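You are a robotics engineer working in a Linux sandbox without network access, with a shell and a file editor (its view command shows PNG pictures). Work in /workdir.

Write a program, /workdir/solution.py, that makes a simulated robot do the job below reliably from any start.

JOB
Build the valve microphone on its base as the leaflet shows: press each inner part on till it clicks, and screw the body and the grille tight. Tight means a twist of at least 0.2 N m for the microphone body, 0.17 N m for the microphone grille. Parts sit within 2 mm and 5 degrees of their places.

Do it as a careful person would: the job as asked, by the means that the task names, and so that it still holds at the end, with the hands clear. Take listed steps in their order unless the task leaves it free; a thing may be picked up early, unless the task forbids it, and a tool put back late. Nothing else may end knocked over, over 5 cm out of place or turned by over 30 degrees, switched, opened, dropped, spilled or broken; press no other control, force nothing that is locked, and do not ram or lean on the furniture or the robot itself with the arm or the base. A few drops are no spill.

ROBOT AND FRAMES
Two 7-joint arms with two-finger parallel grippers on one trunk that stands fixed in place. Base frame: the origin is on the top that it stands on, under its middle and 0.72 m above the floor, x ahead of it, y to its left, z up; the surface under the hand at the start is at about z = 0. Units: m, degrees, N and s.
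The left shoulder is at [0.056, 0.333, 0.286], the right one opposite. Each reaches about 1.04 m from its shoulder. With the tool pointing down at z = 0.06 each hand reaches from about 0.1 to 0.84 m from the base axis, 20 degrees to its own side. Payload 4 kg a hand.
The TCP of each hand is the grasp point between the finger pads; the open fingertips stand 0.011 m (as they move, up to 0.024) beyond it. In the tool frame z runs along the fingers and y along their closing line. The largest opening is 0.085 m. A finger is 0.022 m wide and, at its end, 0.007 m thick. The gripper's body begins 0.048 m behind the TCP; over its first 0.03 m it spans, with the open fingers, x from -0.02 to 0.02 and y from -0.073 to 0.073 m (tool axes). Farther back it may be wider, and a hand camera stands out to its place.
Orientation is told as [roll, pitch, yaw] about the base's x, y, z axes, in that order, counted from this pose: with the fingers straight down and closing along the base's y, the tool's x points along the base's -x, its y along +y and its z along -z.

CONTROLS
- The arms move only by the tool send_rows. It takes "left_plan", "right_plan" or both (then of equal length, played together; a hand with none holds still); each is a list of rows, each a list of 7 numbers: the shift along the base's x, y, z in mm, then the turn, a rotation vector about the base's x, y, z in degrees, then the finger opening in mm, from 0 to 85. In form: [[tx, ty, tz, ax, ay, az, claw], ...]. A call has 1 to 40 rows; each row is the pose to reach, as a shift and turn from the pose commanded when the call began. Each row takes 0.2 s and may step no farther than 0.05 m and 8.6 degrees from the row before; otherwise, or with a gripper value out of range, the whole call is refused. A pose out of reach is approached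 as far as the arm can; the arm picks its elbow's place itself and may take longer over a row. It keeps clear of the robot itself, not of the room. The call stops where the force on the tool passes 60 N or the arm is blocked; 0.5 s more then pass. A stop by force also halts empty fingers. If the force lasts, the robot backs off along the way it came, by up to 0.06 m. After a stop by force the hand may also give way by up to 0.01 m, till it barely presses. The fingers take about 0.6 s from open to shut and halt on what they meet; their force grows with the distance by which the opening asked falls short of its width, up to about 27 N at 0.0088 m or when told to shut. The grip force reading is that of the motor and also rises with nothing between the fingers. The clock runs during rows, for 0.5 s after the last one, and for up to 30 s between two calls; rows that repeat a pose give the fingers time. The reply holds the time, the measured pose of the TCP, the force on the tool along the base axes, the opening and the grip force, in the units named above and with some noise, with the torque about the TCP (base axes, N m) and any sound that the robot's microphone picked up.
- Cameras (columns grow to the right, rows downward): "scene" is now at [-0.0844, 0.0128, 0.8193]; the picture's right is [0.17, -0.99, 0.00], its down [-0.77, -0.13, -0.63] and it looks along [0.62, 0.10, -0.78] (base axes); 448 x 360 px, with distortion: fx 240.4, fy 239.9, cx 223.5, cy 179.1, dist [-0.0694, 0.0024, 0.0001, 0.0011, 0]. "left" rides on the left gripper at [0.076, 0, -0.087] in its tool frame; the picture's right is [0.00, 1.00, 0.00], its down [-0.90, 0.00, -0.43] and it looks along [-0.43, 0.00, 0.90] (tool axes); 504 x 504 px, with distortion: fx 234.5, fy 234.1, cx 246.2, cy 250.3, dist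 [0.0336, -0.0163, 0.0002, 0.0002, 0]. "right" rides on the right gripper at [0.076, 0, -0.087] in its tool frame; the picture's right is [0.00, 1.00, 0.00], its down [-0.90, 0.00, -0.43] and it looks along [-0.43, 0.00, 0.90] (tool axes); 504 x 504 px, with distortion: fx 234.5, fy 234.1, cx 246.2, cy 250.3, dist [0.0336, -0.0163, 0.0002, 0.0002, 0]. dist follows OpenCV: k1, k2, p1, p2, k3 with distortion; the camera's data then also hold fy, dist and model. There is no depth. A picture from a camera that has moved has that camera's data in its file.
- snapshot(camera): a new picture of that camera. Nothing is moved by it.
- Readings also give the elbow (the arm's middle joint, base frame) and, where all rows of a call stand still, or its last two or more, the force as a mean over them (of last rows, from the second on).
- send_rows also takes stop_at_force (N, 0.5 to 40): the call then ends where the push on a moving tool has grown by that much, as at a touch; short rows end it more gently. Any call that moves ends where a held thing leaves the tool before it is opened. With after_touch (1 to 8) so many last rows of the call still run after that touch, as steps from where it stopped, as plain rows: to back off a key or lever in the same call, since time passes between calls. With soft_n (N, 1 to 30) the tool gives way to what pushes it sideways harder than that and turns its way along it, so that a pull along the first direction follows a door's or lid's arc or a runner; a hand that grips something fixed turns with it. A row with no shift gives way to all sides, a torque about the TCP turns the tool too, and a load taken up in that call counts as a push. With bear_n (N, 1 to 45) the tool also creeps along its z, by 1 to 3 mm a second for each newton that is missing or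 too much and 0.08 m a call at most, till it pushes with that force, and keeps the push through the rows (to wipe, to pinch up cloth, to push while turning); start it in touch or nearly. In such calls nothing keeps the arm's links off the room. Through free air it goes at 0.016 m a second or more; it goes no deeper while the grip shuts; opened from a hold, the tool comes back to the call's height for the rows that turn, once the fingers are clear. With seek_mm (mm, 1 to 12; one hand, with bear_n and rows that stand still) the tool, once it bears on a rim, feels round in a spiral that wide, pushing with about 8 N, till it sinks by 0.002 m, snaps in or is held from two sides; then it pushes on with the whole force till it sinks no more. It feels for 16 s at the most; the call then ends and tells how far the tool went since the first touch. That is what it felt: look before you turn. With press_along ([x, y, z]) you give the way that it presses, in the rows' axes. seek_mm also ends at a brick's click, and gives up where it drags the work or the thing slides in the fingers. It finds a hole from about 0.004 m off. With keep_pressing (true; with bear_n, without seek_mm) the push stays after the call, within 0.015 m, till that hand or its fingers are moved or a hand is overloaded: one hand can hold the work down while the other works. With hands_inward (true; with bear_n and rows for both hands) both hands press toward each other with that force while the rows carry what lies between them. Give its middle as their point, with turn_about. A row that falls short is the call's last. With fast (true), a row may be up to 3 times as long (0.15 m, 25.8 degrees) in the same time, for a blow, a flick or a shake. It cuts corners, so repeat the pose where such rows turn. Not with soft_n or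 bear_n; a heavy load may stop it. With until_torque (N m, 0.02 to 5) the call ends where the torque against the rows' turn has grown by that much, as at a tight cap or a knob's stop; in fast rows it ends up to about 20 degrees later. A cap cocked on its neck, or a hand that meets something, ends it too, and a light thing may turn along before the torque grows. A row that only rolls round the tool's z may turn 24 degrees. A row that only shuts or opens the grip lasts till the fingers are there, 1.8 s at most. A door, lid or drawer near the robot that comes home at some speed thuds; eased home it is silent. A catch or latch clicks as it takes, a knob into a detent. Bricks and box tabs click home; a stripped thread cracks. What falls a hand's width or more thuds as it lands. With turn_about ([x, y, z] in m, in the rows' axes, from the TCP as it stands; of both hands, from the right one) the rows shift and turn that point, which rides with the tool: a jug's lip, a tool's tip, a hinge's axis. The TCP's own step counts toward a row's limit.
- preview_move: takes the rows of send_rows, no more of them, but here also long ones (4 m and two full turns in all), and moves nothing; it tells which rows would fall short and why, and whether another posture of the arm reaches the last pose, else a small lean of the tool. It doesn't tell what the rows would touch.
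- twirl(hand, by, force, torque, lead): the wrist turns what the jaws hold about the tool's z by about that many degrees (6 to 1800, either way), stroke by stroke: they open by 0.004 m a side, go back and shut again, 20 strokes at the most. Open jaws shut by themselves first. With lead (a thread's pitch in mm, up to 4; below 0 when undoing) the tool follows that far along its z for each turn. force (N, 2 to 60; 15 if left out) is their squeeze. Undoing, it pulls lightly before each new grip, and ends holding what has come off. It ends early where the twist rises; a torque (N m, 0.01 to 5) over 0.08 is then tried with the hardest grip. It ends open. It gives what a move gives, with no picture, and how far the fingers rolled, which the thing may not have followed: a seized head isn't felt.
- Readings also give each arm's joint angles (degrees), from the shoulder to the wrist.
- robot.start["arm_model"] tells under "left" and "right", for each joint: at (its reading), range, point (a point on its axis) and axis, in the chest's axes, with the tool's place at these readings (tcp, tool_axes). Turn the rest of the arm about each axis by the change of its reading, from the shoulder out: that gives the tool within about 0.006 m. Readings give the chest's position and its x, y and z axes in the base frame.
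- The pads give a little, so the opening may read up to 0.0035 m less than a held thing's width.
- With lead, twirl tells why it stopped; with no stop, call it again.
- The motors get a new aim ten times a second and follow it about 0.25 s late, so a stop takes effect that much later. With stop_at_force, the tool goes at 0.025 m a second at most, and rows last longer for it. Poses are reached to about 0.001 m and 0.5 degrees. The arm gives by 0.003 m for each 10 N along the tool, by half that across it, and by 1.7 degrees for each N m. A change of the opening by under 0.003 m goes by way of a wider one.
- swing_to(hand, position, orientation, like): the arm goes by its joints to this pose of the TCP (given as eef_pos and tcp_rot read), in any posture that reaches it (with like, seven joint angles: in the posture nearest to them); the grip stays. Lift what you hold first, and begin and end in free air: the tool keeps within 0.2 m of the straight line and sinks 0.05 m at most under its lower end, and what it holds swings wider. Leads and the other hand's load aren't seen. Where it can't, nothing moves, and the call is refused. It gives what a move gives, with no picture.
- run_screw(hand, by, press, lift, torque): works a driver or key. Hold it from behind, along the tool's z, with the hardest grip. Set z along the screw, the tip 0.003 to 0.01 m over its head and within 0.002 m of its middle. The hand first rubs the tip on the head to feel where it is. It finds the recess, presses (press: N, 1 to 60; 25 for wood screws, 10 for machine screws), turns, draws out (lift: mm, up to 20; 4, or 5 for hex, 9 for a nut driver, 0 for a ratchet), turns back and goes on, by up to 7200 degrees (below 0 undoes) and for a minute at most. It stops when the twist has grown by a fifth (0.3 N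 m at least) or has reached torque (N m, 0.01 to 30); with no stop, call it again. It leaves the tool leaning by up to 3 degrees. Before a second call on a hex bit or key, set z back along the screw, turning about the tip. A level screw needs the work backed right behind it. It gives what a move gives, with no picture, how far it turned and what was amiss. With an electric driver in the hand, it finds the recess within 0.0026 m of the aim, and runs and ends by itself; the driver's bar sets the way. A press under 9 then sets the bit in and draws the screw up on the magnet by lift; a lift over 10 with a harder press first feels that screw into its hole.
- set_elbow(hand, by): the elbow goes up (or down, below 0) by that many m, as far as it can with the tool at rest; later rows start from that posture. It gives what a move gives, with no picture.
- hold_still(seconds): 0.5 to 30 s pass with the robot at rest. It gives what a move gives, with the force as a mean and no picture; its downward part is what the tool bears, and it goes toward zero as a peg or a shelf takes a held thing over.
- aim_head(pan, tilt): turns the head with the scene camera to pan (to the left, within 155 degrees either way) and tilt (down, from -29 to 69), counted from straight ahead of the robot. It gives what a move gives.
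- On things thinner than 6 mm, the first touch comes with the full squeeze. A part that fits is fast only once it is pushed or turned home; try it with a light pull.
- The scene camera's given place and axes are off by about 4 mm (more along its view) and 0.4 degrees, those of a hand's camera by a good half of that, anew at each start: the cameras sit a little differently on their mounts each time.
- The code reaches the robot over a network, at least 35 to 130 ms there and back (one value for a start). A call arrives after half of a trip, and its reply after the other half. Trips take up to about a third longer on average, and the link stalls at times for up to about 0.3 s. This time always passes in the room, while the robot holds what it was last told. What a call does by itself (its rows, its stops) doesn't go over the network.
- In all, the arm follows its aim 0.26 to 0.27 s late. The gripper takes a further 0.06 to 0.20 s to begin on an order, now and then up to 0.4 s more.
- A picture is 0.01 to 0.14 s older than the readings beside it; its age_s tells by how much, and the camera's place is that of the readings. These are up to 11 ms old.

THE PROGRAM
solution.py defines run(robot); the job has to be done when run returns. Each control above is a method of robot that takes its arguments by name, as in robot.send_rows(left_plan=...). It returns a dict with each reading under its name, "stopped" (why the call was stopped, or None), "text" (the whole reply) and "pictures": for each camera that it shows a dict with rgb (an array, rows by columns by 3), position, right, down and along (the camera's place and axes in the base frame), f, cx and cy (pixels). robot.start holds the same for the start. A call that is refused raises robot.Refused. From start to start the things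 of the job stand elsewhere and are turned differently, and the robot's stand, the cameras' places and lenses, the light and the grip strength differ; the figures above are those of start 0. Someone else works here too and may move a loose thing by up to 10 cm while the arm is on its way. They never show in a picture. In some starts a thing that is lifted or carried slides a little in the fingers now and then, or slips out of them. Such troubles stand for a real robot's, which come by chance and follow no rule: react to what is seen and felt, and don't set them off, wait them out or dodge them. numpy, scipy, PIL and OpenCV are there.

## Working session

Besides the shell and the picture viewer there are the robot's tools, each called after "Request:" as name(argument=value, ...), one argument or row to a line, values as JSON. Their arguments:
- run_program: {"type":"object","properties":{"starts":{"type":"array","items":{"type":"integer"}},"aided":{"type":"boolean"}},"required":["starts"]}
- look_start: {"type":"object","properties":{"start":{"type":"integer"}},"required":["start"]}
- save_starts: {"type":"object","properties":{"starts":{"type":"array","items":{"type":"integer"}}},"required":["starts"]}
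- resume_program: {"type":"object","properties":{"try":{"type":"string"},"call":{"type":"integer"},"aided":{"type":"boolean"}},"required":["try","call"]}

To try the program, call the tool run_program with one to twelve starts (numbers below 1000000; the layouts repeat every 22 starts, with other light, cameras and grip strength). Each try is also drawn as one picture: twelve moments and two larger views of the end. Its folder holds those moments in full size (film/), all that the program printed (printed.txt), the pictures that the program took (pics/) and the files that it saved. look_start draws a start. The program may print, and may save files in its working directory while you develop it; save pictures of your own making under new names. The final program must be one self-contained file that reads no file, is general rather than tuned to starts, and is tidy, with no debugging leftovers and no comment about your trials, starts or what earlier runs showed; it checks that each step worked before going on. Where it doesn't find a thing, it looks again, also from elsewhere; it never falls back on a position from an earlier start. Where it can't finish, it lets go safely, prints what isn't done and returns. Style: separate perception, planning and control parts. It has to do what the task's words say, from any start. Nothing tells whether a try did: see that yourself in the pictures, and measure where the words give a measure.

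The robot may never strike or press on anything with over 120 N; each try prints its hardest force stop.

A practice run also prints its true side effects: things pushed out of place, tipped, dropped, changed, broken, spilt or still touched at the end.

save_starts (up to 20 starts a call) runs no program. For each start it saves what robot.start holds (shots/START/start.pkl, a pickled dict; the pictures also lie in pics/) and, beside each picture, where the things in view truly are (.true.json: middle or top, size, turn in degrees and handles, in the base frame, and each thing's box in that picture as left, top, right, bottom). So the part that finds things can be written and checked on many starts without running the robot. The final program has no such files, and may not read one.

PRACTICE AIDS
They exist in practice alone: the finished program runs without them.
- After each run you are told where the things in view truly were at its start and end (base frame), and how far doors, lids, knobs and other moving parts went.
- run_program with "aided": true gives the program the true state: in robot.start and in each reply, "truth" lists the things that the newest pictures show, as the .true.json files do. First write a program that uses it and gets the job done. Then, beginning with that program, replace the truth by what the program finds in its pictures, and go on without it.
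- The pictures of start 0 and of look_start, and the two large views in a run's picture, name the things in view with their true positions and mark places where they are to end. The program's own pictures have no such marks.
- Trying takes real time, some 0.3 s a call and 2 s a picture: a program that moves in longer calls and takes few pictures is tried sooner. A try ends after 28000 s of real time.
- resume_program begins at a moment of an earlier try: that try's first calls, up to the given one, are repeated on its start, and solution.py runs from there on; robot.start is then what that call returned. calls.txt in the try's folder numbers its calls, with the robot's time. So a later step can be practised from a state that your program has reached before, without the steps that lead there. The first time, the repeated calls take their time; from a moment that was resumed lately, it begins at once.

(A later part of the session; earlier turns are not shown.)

```bash
cd /workdir && cat src/24_sight.py
```

```text
# =====================================================================================
# Perception: keeping track of things
# =====================================================================================

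GONE, LIKELY, SURE = 0.25, 0.45, 0.8        # match scores
SEARCH_RANGE = 0.58                         # farther than this, the small parts may be overlooked


@dataclass(eq=False)
class Hint:
    """A place where one view seems to show a missing part."""
    part: Part
    match: Match
    view: View

    @property
    def middle(self):
        return self.part.middle(self.match.pose)


def rod_solids(rods):
    return [(np.linspace(start, end, 6)[:, None] + 1.1 * radius * unit(CUBE)).reshape(-1, 3)
            for start, end, radius in rods]


class Sight:
    """Keeps the world up to date from the pictures that it is given."""

    def __init__(self, world):
        self.world = world
        self.mounts = {side: standing(np.zeros(3)) for side in SIDES}
        self.mat_colours = {camera: [] for camera in (*SIDES, "scene")}
        self.recent = deque(maxlen=8)       # the latest views from the hands
        self.hints, self.refuted = [], []
        self.last_seen = None               # where the part that was lost last had been
        self.cells = self.unsearched = None

    # ---- pictures

    @staticmethod
    def _axes(picture):
        return np.stack([unit(picture[name]) for name in ("right", "down", "along")], axis=1)

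    def head_view(self, picture):
        pose = Pose(np.array(picture["position"], float), self._axes(picture))
        return View(picture, "scene", pose, rod_solids(robot_rods(SIDES)), self.mat_colours["scene"])

    def hand_view(self, picture, side, tcp, opening):
        axes = self._axes(picture)
        tool = Pose(tcp, axes @ CAMERA_AXES.T)
        pose = Pose(tcp + tool.R @ CAMERA_AT, axes) @ self.mounts[side]
        covers = [tool.to_world(solid) for solid in gripper_solids(opening)]
        self.recent.append(View(picture, side, pose, covers, self.mat_colours[side]))
        return self.recent[-1]

    # ---- the room and the cameras

    def read_room(self, views):
        """Finds the table, the leaflet and the base in views from the head; True if all are there."""
        table = find_table(views)
        if table is None:
            return False
        leaflet, share = match_leaflet(views, table)
        if share < 0.8:
            return False
        self.world.table, self.world.leaflet = table, leaflet
        self.cells = table_points(table) + 0.02 * UP
        self.search_anew()
        return any(self.find_base(view) for view in views[::-1])

    def find_base(self, view):
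        match = match_base(view, self.world.table, self.world.leaflet)
        if match is not None:
            self.world.places[BASE] = match.pose
        return match is not None

    def calibrate(self, views, places):
        """Learns how a hand's camera sits from its views of the base; False if they do not agree."""
        matches = [refine(BASE, place, [view], 0.002, 0.005, rounds=12) for view, place in zip(views, places)]
        correction, base, misfit = fit_mount(views, [match.pose.p for match in matches])
        if misfit > 0.001:
            return False
        side = views[0].side
        self.mounts[side] = self.mounts[side] @ correction
        self.world.places[BASE] = standing(base)
        for view in self.recent:
            if view.side == side:
                view.camera.pose = view.camera.pose @ correction
        return True

    # ---- parts whose place is known

    def lose(self, part, place):
        """Gives up a part's pose: it has to be searched for again, beginning at this place."""
        self.world.places.pop(part, None)
        self.last_seen = place
        self.search_anew()

    def shows(self, view, part, pose):
        """Whether nothing keeps a view from showing a part in this pose."""
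        middle, eye = part.middle(pose), view.camera.pose.p
        return (length(eye - middle) < SEARCH_RANGE and view.at(view.open, part.hull(pose)).mean() > 0.9
                and Obstacles(self.world, view.side, without=(part,)).in_sight(eye, middle, 0.5 * part.radius))

    def check(self, view):
        """Whether a view shows all the loose parts near it in their places. Others are searched for."""
        gone = [(part, pose) for part, pose in self.world.places.items()
                if part is not BASE and length(view.sight(pose.p)) < 0.42 and self.shows(view, part, pose)
                and refine(part, pose, [view], 0.003, rounds=4).score < GONE]
        for part, pose in gone:
            self.lose(part, pose.p)
        if gone:
            self.search(view)
        return not gone

    def locate(self, part, views):
        """Finds out exactly how a part stands, leans or lies; False if it is not there."""
        match = best_match(part, part.middle(self.world.places[part]), views, 0.005)
        return self._settle(part, match, views[-1], match.score > LIKELY and match.scores.min() > 0.35)

    def follow(self, part, view):
        """Shifts a part's place to where one view shows it; False if it is not there."""
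        rough = refine(part, self.world.places[part], [view], 0.003, spin=4)
        match = refine(part, rough.pose, [view], 0.0008, spin=2)
        return self._settle(part, match, view, match.score > (0.55 if part is BASE else 0.35))

    def _settle(self, part, match, view, good):
        if good:
            self.world.places[part] = match.pose
        else:
            self.lose(part, match.pose.p)
            self.search(view)
        return good

    # ---- missing parts

    def search_anew(self):
        self.unsearched, self.refuted = np.ones(len(self.cells), bool), []

    def search(self, view):
        """Looks for the missing parts in a view. A part is found once two views agree on it."""
        if BASE in self.world.missing and not self.find_base(view):
            return
        for hint in sorted(self.hints, key=lambda hint: -hint.match.score):
            if (hint in self.hints and angle_between(view.sight(hint.middle), hint.view.sight(hint.middle)) > 25
                    and self.shows(view, hint.part, hint.match.pose)):
                self._try_hint(hint, view)
        hidden = view.camera.silhouette(self._known_solids(view.side))
        for part in self.world.missing:
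            self._gather_hints(part, view, hidden)
        self.unsearched &= ~(view.at(view.open & ~hidden, self.cells) & (length(view.sight(self.cells)) < SEARCH_RANGE))

    def refute(self, hint):
        if hint in self.hints:
            self.hints.remove(hint)
            self.refuted.append((hint.part, hint.middle))

    def _known_solids(self, side):
        world = self.world
        parts = [part.hull(pose) for part, pose in world.places.items() if part is not BASE]
        stack = Part("stack", 0.03, world.stack_top).hull(world.places[BASE])
        card = [(solid[:, None] + 0.015 * CUBE).reshape(-1, 3) for solid in leaflet_solids(world.leaflet)]
        return parts + [stack] + card + rod_solids(robot_rods([OTHER[side]]))

    def _gather_hints(self, part, view, hidden):
        for place in likely_places(part, view, self.world.table, hidden)[:4]:
            known = [hint.middle for hint in self.hints if hint.part is part]
            known += [middle for other, middle in self.refuted if other is part]
            if any(hint.part is part and hint.match.score > SURE for hint in self.hints):
                return
            if length(view.sight(place)) < SEARCH_RANGE + 0.1 and all(length((place - k)[:2]) > 0.025 for k in known):
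                match = best_match(part, place, [view], 0.006 + part.height / 10, good_enough=0.65)
                if match.score > LIKELY:
                    self.hints.append(Hint(part, match, view))

    def _try_hint(self, hint, view):
        part = hint.part
        match = best_match(part, hint.middle, [view, hint.view], 0.006, good_enough=SURE)
        middle = part.middle(match.pose)
        room = Obstacles(self.world, view.side, without=(BASE,)).distance(middle)
        if match.score > 0.52 and match.scores.min() > 0.42 and room > 0.003:
            self.world.places[part] = match.pose
            self.hints = [other for other in self.hints
                          if other.part is not part and length(other.middle - middle) > part.radius]
        else:
            self.refute(hint)

    def least_searched(self):
        """The point on the table at which a look is most likely to turn up a missing part; None if none is."""
        cells = self.cells[self.unsearched]
        cells = cells[Obstacles(self.world, SIDES[0]).distance(cells) > 0.005]
        if not len(cells):
            return None
        centre, spread = (self.world.places[BASE].p, 0.3) if self.last_seen is None else (self.last_seen, 0.08)
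        nearness = np.exp(-(length(cells[:, None] - cells) / 0.15) ** 2)
        best = cells[np.argmax(nearness @ np.exp(-length(cells - centre) / spread))]
        self.unsearched &= length(self.cells - best) > 0.06
        return best

    # ---- free room

    def seen_free(self, points):
        """Whether a recent view has shown the mat or a board right through these points."""
        flat = points.reshape(-1, 3)
        free = np.zeros(len(flat), bool)
        for view in self.recent:
            labels = view.at(view.labels, flat)
            free |= (labels == MATERIALS.index("mat")) | (labels == MATERIALS.index("wood")) & (flat[:, 2] > BOARD_TOP)
        return (free & (depth_within(self.world.table, flat) > 0)).reshape(points.shape[:-1])
```

```bash
cd /workdir && cat src/22_views.py
```

```text
# =====================================================================================
# Perception: pictures
# =====================================================================================

CUBE = np.array(list(itertools.product((-1.0, 0.0, 1.0), repeat=3)))


def sample(image, pixels):
    """The image's values at pixels (..., 2); nothing outside of it."""
    flat = np.ascontiguousarray(pixels, np.float32).reshape(-1, pixels.shape[-2], 2)
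    return cv2.remap(image, flat, None, cv2.INTER_LINEAR).reshape(pixels.shape[:-1] + image.shape[2:])


@dataclass
class Camera:
    """A pinhole camera; its frame's axes are the picture's right, down and along."""
    pose: Pose
    focal: np.ndarray
    centre: np.ndarray
    size: tuple

    def project(self, points):
        local = self.pose.to_local(points)
        return local[..., :2] / np.maximum(local[..., 2:], 1e-4) * self.focal + self.centre

    def on_table(self, pixels, height=0.0):
        """Where the rays through these pixels come down to a height."""
        rays = np.c_[(pixels - self.centre) / self.focal, np.ones(len(pixels))] @ self.pose.R.T
        return self.pose.p + rays * (height - self.pose.p[2]) / np.minimum(rays[:, 2:], -1e-3)

    def silhouette(self, solids):
        """The pixels covered by convex solids, each given by its corners."""
        mask = np.zeros(self.size[::-1], np.uint8)
        for corners in solids:
            ahead = corners[self.pose.to_local(corners)[:, 2] > 0.005]
            if len(ahead):
                outline = cv2.convexHull(np.float32(self.project(ahead)))
                cv2.fillConvexPoly(mask, np.round(outline * 4).astype(np.int32), 1, shift=2)
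        return mask > 0


def mat_colour(colours):
    """The colour of the table's grey-green mat among these colours (n, 3); None if it is scarce."""
    light, red, blue = colours.T
    likely = colours[(light > 4.1) & (np.abs(red + 0.015) < 0.095) & (np.abs(blue + 0.145) < 0.105)]
    if len(likely) < 200:
        return None
    counts, reds, blues = np.histogram2d(likely[:, 1], likely[:, 2], 20)
    i, j = np.unravel_index(ndimage.gaussian_filter(counts, 1.0).argmax(), counts.shape)
    middle = np.array([0.0, reds[i:i + 2].mean(), blues[j:j + 2].mean()])
    return np.median(likely[length(likely[:, 1:] - middle[1:]) < 0.035], axis=0)


def edge_field(rgb):
    """For each pixel (cos 2a, sin 2a) of the edge's normal, scaled by its share of the strongest edge near."""
    opponents = np.float32([[1 / 3, 1, -0.35], [1 / 3, -1, -0.35], [1 / 3, 0, 0.7]])
    smooth = cv2.transform(cv2.GaussianBlur(rgb, (0, 0), 0.9), opponents.T)
    gx, gy = (cv2.Scharr(smooth, -1, *order, scale=1 / 32) for order in ((1, 0), (0, 1)))
    xx, yy, xy = (np.einsum("ijk,ijk->ij", a, b) for a, b in ((gx, gx), (gy, gy), (gx, gy)))
    strongest = cv2.GaussianBlur(cv2.dilate(xx + yy, np.ones((5, 5))), (0, 0), 1.0)
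    return np.dstack([xx - yy, 2 * xy]) / (strongest + (1.0 + 0.012 * smooth[..., 0]) ** 2)[..., None]


class View:
    """A picture made ready for matching: its edges and, for each material, the evidence from -1 to 1."""

    def __init__(self, picture, side, pose, covers, mat_colours):
        """side and pose are the camera's; covers are solids whose pixels tell nothing;
        mat_colours are the mat's colours in this camera's pictures so far, and get this one's added."""
        self.side = side
        self.camera = camera = Camera(pose, np.array([picture["f"], picture["fy"]]),
                                      np.array([picture["cx"], picture["cy"]]), picture["rgb"].shape[1::-1])
        lens = np.c_[np.diag(np.r_[camera.focal, 1.0])[:, :2], np.r_[camera.centre, 1.0]]
        maps = cv2.initUndistortRectifyMap(lens, np.array(picture["dist"], float), None, lens,
                                           camera.size, cv2.CV_32FC1)
        rgb = cv2.remap(np.float32(picture["rgb"]), *maps, cv2.INTER_CUBIC, borderMode=cv2.BORDER_REPLICATE)
        logs = np.log(np.maximum(cv2.GaussianBlur(rgb, (0, 0), 0.7), 0.0) + 8.0)
        colours = np.stack([logs.mean(axis=2), logs[..., 0] - logs[..., 1], logs[..., 2] - logs[..., 1]])

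        self.open = np.pad(~camera.silhouette(covers)[2:-2, 2:-2], 2)
        own = mat_colour(colours[:, self.open].T[::7])
        mat_colours += [] if own is None else [own]
        mat = np.median(mat_colours or [(4.9, 0.0, -0.14)], axis=0)
        if own is not None and length(own[1:] - mat[1:]) < 0.03:
            mat = own
        chances = likelihoods(colours - np.float32(mat)[:, None, None])
        overall = np.tensordot(COMMONNESS, chances, 1) + 0.2
        self.evidence = np.uint8(128.5 + 127 * self.open * (chances - overall) / (chances + overall))
        likeliest = np.argmax(COMMONNESS[:, None, None] * chances, axis=0)
        likeliest[(likeliest == MATERIALS.index("mat")) & (rgb[..., 0] > 248)] = MATERIALS.index("paper")
        self.labels = np.where(self.open & (overall > 0.5), likeliest, UNKNOWN).astype(np.int8)
        self.edges = edge_field(rgb) * self.open[..., None]

    def evidence_at(self, materials, pixels):
        """The evidence for one material at each pixel."""
        width, height = self.camera.size
        inside = np.clip(pixels, 0, (width - 1, height - 1))
        inside[..., 1] += materials * height
        return (sample(self.evidence.reshape(-1, width), inside) - np.float32(128)) / 127

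    def where(self, *materials):
        return np.isin(self.labels, [MATERIALS.index(name) for name in materials])

    def sight(self, point):
        """From a point to the camera."""
        return self.camera.pose.p - point

    def at(self, image, points):
        """An image of this view at the pixels that show these points, or else at its border."""
        pixels = np.clip(self.camera.project(points) + 0.5, 0, np.array(self.camera.size) - 1).astype(int)
        return image[pixels[..., 1], pixels[..., 0]]


# =====================================================================================
# Perception: matching shapes to pictures
# =====================================================================================


class Template:
    """Points on, around and along the edges of a part, as a view shows it in about this pose."""
    RAYS = 23

    def __init__(self, part, pose, view):
        eye, middle = pose.to_local(view.camera.pose.p), part.height / 2 * UP
        steps = np.linspace(-1.25, 1.25, self.RAYS) * part.size
        targets = middle + np.stack(grid(steps, steps), axis=-1) @ frame_along(middle - eye)[:, :2].T
        rays = unit(targets - eye)
        depth, materials = cast(part, eye, rays)
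        missed = np.isinf(depth)
        apart, nearest = ndimage.distance_transform_edt(missed.reshape(self.RAYS, -1), return_indices=True)
        materials = materials.reshape(self.RAYS, -1)[tuple(nearest)].ravel()
        inside, around = ~missed & (materials != UNKNOWN), missed & (apart.ravel() < 2.3)

        rims, ways = map(np.concatenate, zip(*(lathe.edges(eye, part.size / 8) for lathe in SHAPES[part])))
        seen = cast(part, eye, unit(rims - eye))[0] > length(rims - eye) - 0.001
        rims, ahead = rims[seen], rims[seen] + 1e-4 * ways[seen]
        du, dv = unit(view.camera.project(pose.to_world(ahead)) - view.camera.project(pose.to_world(rims))).T
        normals = np.c_[dv ** 2 - du ** 2, -2 * du * dv]
        weights = 1 / (np.mean(np.maximum(normals @ normals.T, 0) ** 2, axis=1) + 0.1)      # rare directions count more

        self.view, self.count = view, len(rims)
        self.points = np.float32(np.concatenate([rims, eye + depth[inside, None] * rays[inside], targets[around]]))
        self.normals = np.float32(normals * weights[:, None] / weights.sum())
        self.materials = np.r_[materials[inside], materials[around]]
        self.weights = np.r_[np.full(inside.sum(), 0.45 / inside.sum()), np.full(around.sum(), -0.2 / around.sum())]

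    def scores(self, poses):
        """How well the picture bears out each of these poses: about 1 for a match, under 0.4 for none."""
        camera = self.view.camera
        seen = camera.pose.inverse() @ poses
        local = np.float32(seen.R) @ self.points.T + np.float32(seen.p)[..., None]
        depth = np.maximum(local[:, 2], 1e-4)
        pixels = np.stack([local[:, i] / depth * np.float32(camera.focal[i]) + np.float32(camera.centre[i])
                           for i in (0, 1)], axis=-1)
        edges = sample(self.view.edges, pixels[:, :self.count]).reshape(len(pixels), -1) @ self.normals.ravel()
        return edges + self.view.evidence_at(self.materials, pixels[:, self.count:]) @ self.weights


def climb(score, spreads, rounds, samples):
    """The numbers near zero that score best, found by moving and shrinking a cloud of tries."""
    random, mean, shape = np.random.default_rng(0), np.zeros(len(spreads)), np.eye(len(spreads))
    for _ in range(rounds):
        tries = mean + np.r_[0 * mean[None], random.normal(size=(samples, len(mean)))] @ shape.T
        best = tries[np.argsort(-score(tries * spreads))[:samples // 8]]
        scatter = (best - mean).T @ (best - mean) / len(best)
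        shape = np.linalg.cholesky(0.85 * scatter + 0.15 * shape @ shape.T)
        mean = np.average(best, axis=0, weights=np.arange(len(best), 0, -1))
    return mean * spreads


def doubt(part, tilt):
    """What is taken off a match's score because the part is not likely to rest at this tilt."""
    if part.height > 2.5 * part.radius:
        return np.interp(tilt, (0, 5, 15, 70, 80, 100, 110, 170, 180),
                         (0.0, 0.08, 0.35, 0.35, 0.03, 0.03, 0.35, 0.35, 0.2))
    return np.interp(tilt, (0, 5, 95, 120), (0.0, 0.04, 0.04, 0.2))


@dataclass
class Match:
    part: Part
    pose: Pose
    scores: np.ndarray      # one for each view

    @property
    def score(self):
        return float(np.mean(self.scores) - doubt(self.part, self.pose.tilt))

    @property
    def middle(self):
        return self.part.middle(self.pose)


def refine(part, pose, views, shift, lift=0.0, tilt=0.0, spin=0.0, rounds=8, samples=120):
    """The best match near a pose. The part may shift level, lift, tilt and spin by about so much."""
    templates = [Template(part, pose, view) for view in views]
    middle = part.middle(pose)

    def moved(changes):
        R = pose.R @ Rotation.from_rotvec(changes[:, 3:], degrees=True).as_matrix()
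        return Pose(middle + changes[:, :3] - R[..., 2] * part.height / 2, R)

    def score(changes):
        poses = moved(changes)
        total = np.mean([template.scores(poses) for template in templates], axis=0)
        if lift and part is not BASE:
            bottom = lowest(part, poses)
            total -= 40 * np.maximum(-0.001 - bottom, 0) + 4 * np.maximum(bottom - BOARD_TOP, 0)
        return total

    spreads = np.array([shift, shift, lift, tilt, tilt, 0.0 if part.round else spin])
    free = np.eye(6)[spreads > 0]
    best = moved(climb(lambda x: score(x @ free), free @ spreads, rounds, samples)[None] @ free)
    return Match(part, best[0], np.array([template.scores(best)[0] for template in templates]))


def resting(part, R, middle, view, floor=0.0):
    """The part turned by R, resting on a floor, with its middle on the view's line to this point."""
    height = floor - lowest(part, Pose(-R[:, 2] * part.height / 2, R))
    place = view.camera.on_table(view.camera.project(middle[None]), height)[0]
    return Pose(place - R[:, 2] * part.height / 2, R)


def match_upright(part, middle, views, reach):
    """The best match with the part standing on the mat or a board, its middle within reach of this one."""
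    floors = (0.0,) if part is BASE else (0.0, BOARD_TOP)
    yaws = (0.0,) if part.round else (0.0, 45.0, 90.0, 135.0)
    matches = []
    for floor in floors:
        rough = [refine(part, resting(part, turn_z(yaw), middle, views[-1], floor), views, reach, spin=15, rounds=5)
                 for yaw in yaws]
        matches.append(refine(part, max(rough, key=lambda m: m.score).pose, views, 0.0015, spin=5))
    return max(matches, key=lambda m: m.score)


def match_any_way(part, middle, views, reach):
    """The best match with the part turned any way, its middle within reach of this one."""
    rings = ((0, 1), (25, 5), (55, 8), (90, 12), (125, 8), (155, 5), (180, 1))
    turns = [turn_z(360.0 * k / count) @ turn_y(float(tilt)) @ turn_z(spin)
             for tilt, count in rings if doubt(part, tilt) < 0.3
             for k in range(count) for spin in ((0.0,) if part.round else (0.0, 45.0, 90.0, 135.0))]
    matches = [refine(part, resting(part, R, middle, views[-1], 0.002), views, reach, 0.003, rounds=4, samples=56)
               for R in turns]
    for keep, shift, angle in ((6, 0.003, 12), (3, 0.0015, 6), (1, 0.001, 3)):
        matches = [refine(part, match.pose, views, shift, shift, angle, 1.5 * angle)
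                   for match in sorted(matches, key=lambda m: -m.score)[:keep]]
    return matches[0]


def best_match(part, middle, views, reach, good_enough=np.inf):
    """The best match near a point: an upright one, unless the part clearly leans or lies."""
    upright = match_upright(part, middle, views, reach)
    if part is BASE or upright.score >= good_enough:
        return upright
    turned = match_any_way(part, middle, views, reach)
    return turned if turned.pose.tilt > 5 and turned.score > upright.score else upright


def likely_places(part, view, table, hidden):
    """Points over the table where a view shows blobs of the part's size and colours, the best first."""
    cell = max(0.003, part.radius / 8)
    x, y = (np.arange(low, high, cell) for low, high in zip(table.min(axis=0), table.max(axis=0)))
    points = np.stack(grid(x, y, part.height / 2), axis=-1).reshape(len(x), len(y), 3)
    colour = np.max([view.evidence[MATERIALS.index(name)] for name in TELLTALES[part]], axis=0)
    thing = view.open & view.camera.silhouette([table_points(table)]) & ~view.where("mat", "wood", "slate")
    value = (0.6 * np.maximum(colour / 127 - 1, 0) + 0.5 * thing) * ~hidden
    plan = sample(np.float32(value), view.camera.project(points))
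    size = np.sqrt(part.radius * part.size) / cell
    blobs = cv2.GaussianBlur(plan, (0, 0), 0.5 * size) - cv2.GaussianBlur(plan, (0, 0), 1.5 * size)
    peaks = (blobs > 0.16) & (blobs == ndimage.maximum_filter(blobs, int(2 * size)))
    found = points[peaks][np.argsort(-blobs[peaks])]
    globals()['BLOBS'] = np.sort(blobs[peaks])[::-1][depth_within(table, found) > 0.0]
    return found[depth_within(table, found) > 0.0]


def depth_within(outline, points):
    """How far points lie inside a convex outline (n, 2) that runs anticlockwise."""
    inward = unit(np.roll(outline, -1, axis=0) - outline)[:, ::-1] * [-1, 1]
    return np.min(points[..., :2] @ inward.T - np.sum(outline * inward, axis=1), axis=-1)


def table_points(table, spacing=0.05):
    """Points all over the table's mat, its corners among them."""
    along, across = table[1] - table[0], table[3] - table[0]
    a, b = grid(*(np.linspace(0.0, 1.0, 2 + int(length(side) / spacing)) for side in (along, across)))
    return np.c_[table[0] + a[:, None] * along + b[:, None] * across, np.zeros(len(a))]


def find_table(views):
    """The outline of the table's mat in the head camera's views; None if they show none."""
    corners = []
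    for view in views:
        mat = cv2.morphologyEx(np.uint8(view.where("mat")), cv2.MORPH_OPEN, np.ones((5, 5)))
        _, pieces, statistics, _ = cv2.connectedComponentsWithStats(mat)
        large = 1 + np.flatnonzero(statistics[1:, cv2.CC_STAT_AREA] > 1500)
        corners += [view.camera.on_table(np.argwhere(np.isin(pieces, large))[:, ::-1])[:, :2]]
    corners = np.float32(np.concatenate(corners))
    if not len(corners):
        return None
    return np.float64(cv2.convexHull(cv2.boxPoints(cv2.minAreaRect(corners * 1000)))[:, 0]) / 1000


def leaflet_solids(pose):
    """The corners of the card, of the plate that it stands on and of its two props."""
    half, top = LEAFLET_WIDTH / 2, np.array([-LEAFLET_LEAN, 0.0, LEAFLET_HEIGHT])
    sides, rear = np.array([[0.0, -half, 0.0], [0.0, half, 0.0]]), np.array([-LEAFLET_DEPTH, 0.0, 0.0])
    props = [0.64 * side + [0 * top, 0.6 * top, 0.9 * rear] for side in sides]
    return [pose.to_world(solid) for solid in (np.r_[sides, sides + top], np.r_[sides, sides + rear], *props)]


def match_leaflet(views, table):
    """The leaflet's pose, and the share of it that looks right in these views."""
    values = []
    for view in views:
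        over_table = view.camera.silhouette([table_points(table)])
        value = np.select([view.where("paper"), view.where("mat", "wood"), over_table], [1.0, -1.0, 0.4], -0.4)
        values.append(np.float32(value * view.open))

    def pose(place):
        return Pose(np.r_[place[:2], 0.0] + heading(place[2]) * LEAFLET_LEAN / 2, turn_z(place[2]))

    def covered(place):
        solids = leaflet_solids(pose(place))
        return np.concatenate([value[view.camera.silhouette(solids)] for view, value in zip(views, values)])

    def improved(place, spreads, rounds):
        return place + climb(lambda changes: np.array([covered(place + change).sum() for change in changes]),
                             np.array(spreads), rounds, 40)

    middles = table_points(table, 0.04) + LEAFLET_HEIGHT / 3 * UP
    paper = sum(sample(cv2.blur(np.float32(view.where("paper")), (41, 41)), view.camera.project(middles))
                for view in views)
    places = [improved(np.r_[middles[paper.argmax(), :2], yaw], (0.04, 0.04, 12.0), 4) for yaw in range(0, 360, 30)]
    places = [improved(place, (0.015, 0.015, 5.0), 8) for place in sorted(places, key=lambda p: -covered(p).sum())[:4]]
    best = max(places, key=lambda place: covered(place).sum())
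    return pose(best), float(np.sum(covered(best) > 0) / max(np.sum(covered(best) != 0), 1))


def match_base(view, table, leaflet):
    """The base anywhere in a view; None if it shows none."""
    places = likely_places(BASE, view, table, view.camera.silhouette(leaflet_solids(leaflet)))
    matches = [match_upright(BASE, place, [view], 0.015) for place in places[:5]]
    return max((match for match in matches if match.score > 0.65), key=lambda match: match.score, default=None)


def fit_mount(views, places):
    """The correction of a camera's pose that brings the places where its views show the base together.

    Also gives the base's place, and how far off the worst view remains.
    """
    rows, values = [], []
    for view, place in zip(views, places):
        R, sight = view.camera.pose.R, view.sight(place)
        weights = frame_along(sight).T * [[1.0], [1.0], [0.3]]
        rows.append(weights @ np.c_[-R, np.cross(sight, np.eye(3)) @ R, np.eye(3)[:, :2]])
        values.append(weights @ place)
    priors = np.eye(8)[:6] * 0.00015 / np.array([0.002, 0.002, 0.0045, 0.0035, 0.0035, 0.0035])[:, None]
    A, b = np.concatenate(rows + [priors]), np.concatenate(values + [np.zeros(6)])
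    x = np.linalg.lstsq(A, b, rcond=None)[0]
    return Pose(x[:3], Rotation.from_rotvec(x[3:6]).as_matrix()), np.r_[x[6:], 0.0], np.abs(A @ x - b).max()
```

```bash
cd /workdir && cat src/15_robot.py src/20_looks.py
```

```text
# =====================================================================================
# Models: the robot
# =====================================================================================

SIDES = ("left", "right")
OTHER = {"left": "right", "right": "left"}
MIRROR = {"left": 1.0, "right": -1.0}
SHOULDER = {side: np.array([0.06, 0.33 * MIRROR[side], 0.2858]) for side in SIDES}
UPPER_ARM, FOREARM, WRIST_TO_TCP = 0.4208, 0.3143, 0.3095
JOINT_LOW = np.array([-160.0, -115.0, -160.0, 9.0, -160.0, -111.0, -160.0])
JOINT_HIGH = np.array([160.0, 115.0, 160.0, 140.0, 160.0, 111.0, 160.0])
FLANGE = np.diag([-1.0, -1.0, 1.0])
PARK = np.array([-75.0, 8.0, 0.0, 82.0, 0.0, 85.0, 0.0])


def forward(side, q):
    """Elbow, wrist and tool pose for joint angles q (..., 7)."""
    m = MIRROR[side]
    q = np.moveaxis(np.asarray(q, float), -1, 0)
    upper = turn_z(-m * q[0]) @ turn_y(q[1]) @ turn_z(m * q[2])
    lower = upper @ turn_y(q[3])
    R = lower @ turn_z(m * q[4]) @ turn_y(q[5]) @ turn_z(m * q[6]) @ FLANGE
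    elbow = SHOULDER[side] + UPPER_ARM * upper[..., 2]
    wrist = elbow + FOREARM * lower[..., 2]
    return elbow, wrist, Pose(wrist + WRIST_TO_TCP * R[..., 2], R)


def inverse(side, tool):
    """Joint angles, elbow at its highest, for tool pose(s), and whether they are in range."""
    m = MIRROR[side]
    w = tool.p - WRIST_TO_TCP * tool.axis - SHOULDER[side]
    d = length(w)
    bend = (d ** 2 - UPPER_ARM ** 2 - FOREARM ** 2) / (2 * UPPER_ARM * FOREARM)
    lift = (d ** 2 + UPPER_ARM ** 2 - FOREARM ** 2) / (2 * UPPER_ARM * d)
    azimuth = np.degrees(np.arctan2(w[..., 1], w[..., 0]))
    q4 = np.degrees(np.arccos(np.clip(bend, -1, 1)))
    q2 = angle_between(w, UP) - np.degrees(np.arccos(np.clip(lift, -1, 1)))
    M = np.swapaxes(turn_z(azimuth) @ turn_y(q2 + q4), -1, -2) @ tool.R @ FLANGE
    q5 = np.degrees(np.arctan2(M[..., 1, 2], M[..., 0, 2]))
    q6 = np.degrees(np.arccos(np.clip(M[..., 2, 2], -1, 1)))
    q7 = np.degrees(np.arctan2(M[..., 2, 1], -M[..., 2, 0]))
    flip = np.abs(q5) > 100
    q = np.stack([-m * azimuth, q2, np.zeros_like(q2), q4, m * wrap(q5 + 180 * flip),
                  np.where(flip, -q6, q6), m * wrap(q7 + 180 * flip)], axis=-1)
    return q, np.all((q > JOINT_LOW) & (q < JOINT_HIGH), axis=-1)


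def leaning_tool(side, point, lean):
    """The tool at a point, leaning away from the shoulder, its camera on the far side."""
    out = np.asarray(point) - SHOULDER[side]
    azimuth = np.degrees(np.arctan2(out[..., 1], out[..., 0]))
    return Pose(np.asarray(point, float), turn_z(azimuth + 180) @ turn_y(lean) @ TOOL_DOWN)


WIDE_OPEN = 0.085
CAMERA_AT = np.array([0.0757, 0.0, -0.087])
CAMERA_AXES = turn_y(-25.5) @ turn_z(90.0)      # right, down, along in the tool's frame
TRUNK = (((0.0, 0.0, 0.0), (0.0, 0.0, 0.09), 0.053), ((0.065, 0.0, 0.075), (-0.14, 0.0, 0.075), 0.042),
         ((0.0, 0.0, 0.08), (-0.075, 0.0, 0.68), 0.036))
HEAD = ((-0.09, 0.0, 0.66), (-0.1, 0.0, 0.92), 0.09)


def finger_reach(opening):
    """How far the fingertips stand beyond the TCP."""
    return float(np.interp(opening, [0.0, 0.03, 0.052, 0.07, 0.085],
                           [0.0241, 0.0237, 0.0205, 0.016, 0.0109]))


def hand_balls(opening, shuts_to=None):
    """Balls (x, y, z, radius) in the tool's frame that cover the hand."""
    tip, y = finger_reach(opening if shuts_to is None else shuts_to), opening / 2
    finger = [(x, y + out, tip, 0.0) for x in (-0.011, 0.011) for out in (0.0, 0.007)]
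    finger += [(x, y + 0.004, tip - back, 0.004) for x in (-0.007, 0.0, 0.007)
               for back in (0.004, 0.012)]
    finger += [(x, y + 0.007, tip - 0.024, 0.007) for x in (-0.005, 0.005)]
    finger += [(0.0, y + 0.013, tip - 0.038, 0.013), (0.0, y + 0.017, tip - 0.056, 0.017),
               (0.0, min(y + 0.02, 0.054), -0.066, 0.021), (0.0, 0.018, -0.07, 0.022)]
    finger += [(x, 0.018, -0.044, 0.013) for x in (-0.008, 0.008)]
    rest = [(0.0, 0.0, -0.10, 0.041), (0.0, 0.0, -0.14, 0.045), (0.0, 0.0, -0.19, 0.05),
            (0.0, 0.0, -0.25, 0.052), (0.076, 0.0, -0.095, 0.024), (0.05, 0.0, -0.115, 0.02)]
    return np.concatenate([finger, np.array(finger) * [1, -1, 1, 1], rest])


def gripper_solids(opening):
    """The corners, in the tool's frame, of convex solids that cover what its camera sees of the gripper."""
    def slab(x, y0, y1, z):
        return [(side * x, y, z) for side in (-1, 1) for y in (y0, y1)]

    tip, y = finger_reach(opening), opening / 2 - 0.003
    finger = np.array(slab(0.013, y, y + 0.013, tip + 0.002) + slab(0.013, y, y + 0.03, tip - 0.04))
    links = np.array(slab(0.021, y, y + 0.036, tip - 0.036) + slab(0.021, 0.008, 0.075, -0.064))
    palm = np.array(slab(0.02, -0.03, 0.03, -0.045) + slab(0.038, -0.045, 0.045, -0.075))
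    return [finger, finger * [1, -1, 1], links, links * [1, -1, 1], palm]


def load_balls(part, hold):
    """Balls that cover a part held with the tool at the pose hold in the part's frame."""
    points = part.hull(hold.inverse())
    return np.c_[points, np.zeros(len(points))]


def robot_rods(parked):
    """(start, end, radius) of the trunk, the shoulders' posts and the arms that are parked."""
    rods = [*TRUNK] + [(SHOULDER[side] * [1, 1, 0], SHOULDER[side] + 0.05 * UP, 0.052) for side in SIDES]
    for side in parked:
        elbow, wrist, tool = forward(side, PARK)
        rods += [(SHOULDER[side], elbow, 0.07), (elbow, wrist, 0.07), (wrist, tool.p, 0.10)]
    return rods


class Obstacles:
    """All that one arm has to keep clear of: cylinders, and the leaflet as a prism."""

    def __init__(self, world, side, without=()):
        rods = robot_rods([OTHER[side]]) + [HEAD]
        for part, pose in world.places.items():
            if part in without:
                continue
            if part is BASE:
                rods.append((pose.p, pose.p + BASE_PLATE * UP, BASE.radius))
                rods.append((pose.p, pose.p + world.stack_top * UP, BODY.radius))
            else:
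                rods.append((pose.p, pose.p + part.height * pose.axis, part.radius))
        self.start, end, self.radius = (np.array(column, float) for column in zip(*rods))
        self.axis, self.length = unit(end - self.start), length(end - self.start)
        self.leaflet = world.leaflet

    def distance(self, points):
        flat = points.reshape(-1, 3)
        along = flat @ self.axis.T - np.sum(self.start * self.axis, axis=1)
        square = (np.sum(flat ** 2, axis=1)[:, None] - 2 * flat @ self.start.T
                  + np.sum(self.start ** 2, axis=1))
        beside = np.sqrt(np.maximum(square - along ** 2, 0.0)) - self.radius
        beyond = np.maximum(-along, along - self.length)
        gaps = np.where((beside > 0) & (beyond > 0), np.hypot(beside, beyond),
                        np.maximum(beside, beyond)).min(axis=1)
        if self.leaflet is not None:
            x, y, z = self.leaflet.to_local(flat).T
            front = unit([LEAFLET_HEIGHT, LEAFLET_LEAN])
            back = unit([-LEAFLET_HEIGHT, LEAFLET_DEPTH - LEAFLET_LEAN])
            faces = [front[0] * x + front[1] * z, back[0] * (x + LEAFLET_DEPTH) + back[1] * z,
                     np.abs(y) - LEAFLET_WIDTH / 2, z - LEAFLET_HEIGHT]
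            gaps = np.minimum(gaps, np.max(faces, axis=0) - 0.005)
        return gaps.reshape(points.shape[:-1])

    def clearance(self, side, q, balls):
        """For postures q (n, 7): the least gap to any obstacle, and the lowest point's height."""
        elbow, wrist, tool = forward(side, q)
        upper = [SHOULDER[side] + share * (elbow - SHOULDER[side]) for share in (0.45, 0.65, 0.85)]
        lower = [elbow + share * (wrist - elbow) for share in (0.0, 0.25, 0.5, 0.75, 1.0)]
        points = np.concatenate([tool.to_world(balls[:, :3]), np.stack(upper + lower, axis=1)], axis=1)
        radii = np.r_[balls[:, 3], 0.055, 0.055, 0.06, 0.065, 0.06, 0.055, 0.052, 0.052]
        return (self.distance(points) - radii).min(axis=1), (points[..., 2] - radii).min(axis=1)

    def in_sight(self, eye, point, width):
        line = np.linspace(eye, point + 0.03 * unit(eye - point), 25)
        return bool(np.all(self.distance(line) > width * np.linspace(0.0, 1.0, 25)))


# =====================================================================================
# Perception: what things look like
# =====================================================================================

# A colour is the mean of log(R, G, B), log(R/G) and log(B/G), each less that of the table's mat.
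# A material is a mixture of blobs: (weight, the three means, the three spreads), all in hundredths.
PALETTE = {
    "mat": [(85, -4, 0, 0, 20, 1.3, 1.3), (12, -55, 1, 0, 25, 2, 2), (3, -110, 1, 1, 30, 2.5, 2.5)],
    "wood": [(82, 10, 24, -28, 20, 2.5, 4), (18, -45, 27, -29, 36, 3, 5)],
    "paper": [(70, 22, 10, 1, 19, 2, 2), (30, -35, 9, -1, 32, 3, 3)],
    "dark": [(54, -158, 11, 6, 64, 18, 20), (46, -98, 7, 7, 23, 3, 3)],
    "slate": [(92, -75, 8, 8, 27, 2, 3), (8, -114, 6, 7, 41, 4, 4)],
    "blue": [(36, -68, -6, 29, 56, 6, 7), (27, -105, -19, 45, 51, 7, 8), (19, -83, 1, 9, 43, 7, 8),
             (17, -47, -29, 54, 17, 6, 4)],
    "white": [(40, 22, 7, 1, 27, 4, 4), (39, -52, 6, -5, 44, 6, 12), (21, -92, -8, -7, 37, 13, 28)],
    "green": [(52, -56, -11, -25, 38, 21, 17), (27, -71, -48, -40, 26, 12, 7), (11, -11, -1, -5, 25, 7, 6),
              (10, -157, -37, -44, 40, 23, 13)],
    "anode": [(65, -83, 6, -4, 36, 5, 4), (25, -90, 8, 7, 30, 4, 5), (10, -76, 14, -10, 49, 9, 13)],
    "steel": [(56, -18, 9, 7, 37, 3, 3), (38, -64, 7, 0, 43, 6, 7), (7, 56, 3, 11, 15, 3, 3)],
    "red": [(42, -42, 105, -10, 21, 6, 3), (29, -47, 76, -4, 33, 22, 4), (29, -131, 104, -16, 38, 21, 8)],
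    "beige": [(52, -52, 11, -12, 30, 5, 5), (28, 14, 12, -7, 27, 2, 3), (20, -106, 19, -25, 41, 4, 6)],
    "brass": [(53, -66, 24, -67, 33, 6, 19), (30, -102, 34, -89, 31, 6, 15), (18, -47, 15, -29, 40, 5, 10)],
    "orange": [(41, -45, 60, -79, 32, 4, 13), (29, -24, 53, -52, 24, 4, 11), (16, -115, 76, -111, 30, 10, 24),
               (14, -36, 42, -32, 47, 8, 10)],
    "mesh": [(81, -61, 3, -1, 30, 4, 3), (19, -56, 20, -16, 30, 6, 10)],
}
MATERIALS = list(PALETTE)
UNKNOWN = -1
COMMONNESS = np.array([{"mat": 0.7, "wood": 0.12, "paper": 0.05, "dark": 0.05}.get(name, 0.01)
                       for name in MATERIALS], np.float32)


def likelihoods(colours):
    """How likely these colours (3, rows, columns) are for each material."""
    result = np.zeros((len(MATERIALS),) + colours.shape[1:], np.float32)
    for plane, blobs in zip(result, PALETTE.values()):
        for blob in np.array(blobs, np.float32) / 100:
            square = np.sum(((colours - blob[1:4, None, None]) / blob[4:, None, None]) ** 2, axis=0)
            plane += blob[0] / blob[4:].prod() * np.exp(-0.5 * np.minimum(square, 80))
    return result + 0.05


class Lathe:
    """A turned solid. Its outline runs outward, up and inward through (radius mm, height mm, material)."""

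    def __init__(self, *outline, at=Pose(np.zeros(3), np.eye(3))):
        self.at = at
        self.corners = np.array([corner[:2] for corner in outline], float) / 1000
        self.materials = np.array([MATERIALS.index(c[2]) if len(c) > 2 else UNKNOWN for c in outline[1:]])
        self.spans = np.diff(self.corners, axis=0)
        self.normals = unit(self.spans[:, ::-1] * [1, -1])

    def lowest(self, poses):
        """The height of its lowest point when its part has these poses."""
        frames = poses @ self.at
        rise = frames.axis[..., 2:]
        heights = rise * self.corners[:, 1] - np.sqrt(np.maximum(1 - rise ** 2, 0.0)) * self.corners[:, 0]
        return frames.p[..., 2] + heights.min(axis=-1)

    def cast(self, eye, rays):
        """How far each ray goes till it meets the solid, and the material that it meets."""
        o, d = self.at.to_local(eye), (rays @ self.at.R)[:, None]
        (r0, z0), (dr, dz) = self.corners[:-1].T, self.spans.T
        rise, slope = r0 * dz + (o[2] - z0) * dr, d[..., 2] * dr
        a = dz ** 2 * np.sum(d[..., :2] ** 2, axis=-1) - slope ** 2
        b = dz ** 2 * (d[..., :2] @ o[:2]) - rise * slope
        root = np.sqrt(np.maximum(b ** 2 - a * (dz ** 2 * (o[:2] @ o[:2]) - rise ** 2), 0.0))
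        t = np.stack([-b - root, -b + root]) / np.where(a == 0, 1e-30, a)
        r, z = np.hypot(o[0] + t * d[..., 0], o[1] + t * d[..., 1]) - r0, o[2] + t * d[..., 2] - z0
        share = np.clip((r * dr + z * dz) / (dr ** 2 + dz ** 2), 0.0, 1.0)
        t = np.where(np.hypot(r - share * dr, z - share * dz) < 1e-5, t, np.inf).min(axis=0)
        return t.min(axis=1), self.materials[t.argmin(axis=1)]

    def edges(self, eye, spacing):
        """Points and directions along its rims and outlines as seen from the eye, hidden ones too."""
        o = self.at.to_local(eye)
        away, azimuth = np.hypot(o[0], o[1]) + 1e-9, np.degrees(np.arctan2(o[1], o[0]))
        # A face is turned to the eye where its normal's radial part * cos(angle from the eye) > limit.
        limit = (np.sum(self.normals * self.corners[:-1], axis=1) - self.normals[:, 1] * o[2]) / away
        known = self.materials != UNKNOWN
        points, directions = [], []
        for i, (r, z) in enumerate(self.corners[:-1]):
            if r > 0:
                angles = np.linspace(0.0, 360.0, int(2 * np.pi * r / spacing) + 4, endpoint=False)
                below, above = (self.normals[j, 0] * np.cos(np.radians(angles)) > limit[j] for j in (i - 1, i))
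                marked = (known[i - 1] and known[i] and self.materials[i - 1] != self.materials[i]
                          or self.normals[i - 1] @ self.normals[i] < 0.6)
                angles = azimuth + angles[(below != above) | (below & marked)]
                points.append(r * heading(angles) + z * UP)
                directions.append(heading(angles + 90))
            if abs(limit[i]) < self.normals[i, 0]:
                count = int(length(self.spans[i]) / spacing) + 1
                line = self.corners[i] + (np.arange(count)[:, None] + 0.5) / count * self.spans[i]
                for sign in (1, -1):
                    out = heading(azimuth + sign * np.degrees(np.arccos(limit[i] / self.normals[i, 0])))
                    points.append(line[:, :1] * out + line[:, 1:] * UP)
                    directions.append(np.tile(unit(self.spans[i] @ [out, UP]), (count, 1)))
        return self.at.to_world(np.concatenate(points)), np.concatenate(directions) @ self.at.R.T


SHAPES = {
    BASE: [Lathe((0, 0), (74.9, 0), (74.9, 11.2, "dark"), (45, 11.2, "slate"), (0, 11.2))],
    TRANSFORMER: [Lathe((0, 0), (14.8, 0, "dark"), (14.8, 14, "blue"), (14.8, 19, "white"), (14.8, 25.5, "blue"),
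                        (4.8, 25.5, "blue"), (4.8, 31.8, "white"), (0, 31.8, "white"))],
    CIRCUIT: [Lathe((0, 0), (9, 0, "white"), (9, 8.3, "white"), (20.5, 8.3, "green"), (20.5, 9.8, "green"),
                    (11.4, 9.8, "green"), (11.4, 19.7, "white"), (7.2, 19.7, "white"), (7.2, 9.8, "white"),
                    (0, 9.8, "green"))],
    VALVE: [Lathe((0, 0), (6, 0), (6, 17, "anode"), (9.2, 17, "anode"), (9.2, 17.6), (6.7, 17.6, "beige"),
                  (6.7, 39, "anode"), (9.2, 39, "anode"), (9.2, 43.8, "anode"), (9.7, 43.8), (9.7, 49.5),
                  (8.7, 51.5, "steel"), (0, 51.8, "steel"))],
    DAMPER: [Lathe((3.8, 12), (10.6, 12, "red"), (10.6, 0, "red"), (14.5, 0, "red"), (14.5, 13.6, "red"),
                   (3.8, 13.6, "red"), (3.8, 12, "red"))],
    BODY: [Lathe((22, 0), (26, 0, "beige"), (26, 103, "beige"), (22, 103, "beige"), (22, 113, "brass"),
                 (18, 113, "beige"), (18, 103, "beige"), (22, 103, "beige"), (22, 0, "beige"))],
    MOUNT: [Lathe((0, 0), (17.5, 0, "orange"), (17.5, 6, "orange"), (20.4, 6, "orange"), (20.4, 9.8, "orange"),
                  (9.5, 9.8, "orange"), (9.5, 21, "orange"), (5, 21, "orange"), (5, 11, "orange"),
                  (0, 11, "orange"))],
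    CAPSULE: [Lathe((0, 0), (6, 0, "steel"), (6, 16, "steel"), (0, 16, "steel")),
              Lathe((0, -6), (16.8, -6, "brass"), (16.8, 6, "brass"), (0, 6, "brass"),
                    at=Pose(0.031 * UP, turn([1.0, 0.0, 0.0], 90.0)))],
    GRILLE: [Lathe((0, 0), (25.9, 0, "mesh"), (25.9, 65, "mesh"), (23.9, 70.5, "mesh"), (14, 73, "steel"),
                   (0, 74, "steel"))],
}
TELLTALES = {BASE: ("slate",), TRANSFORMER: ("blue",), CIRCUIT: ("green",), VALVE: ("anode", "steel"),
             DAMPER: ("red",), BODY: ("beige",), MOUNT: ("orange",), CAPSULE: ("brass",), GRILLE: ("mesh", "steel")}


def lowest(part, poses):
    return np.min([lathe.lowest(poses) for lathe in SHAPES[part]], axis=0)


def cast(part, eye, rays):
    depths, materials = zip(*(lathe.cast(eye, rays) for lathe in SHAPES[part]))
    return np.min(depths, axis=0), np.choose(np.argmin(depths, axis=0), materials)
```

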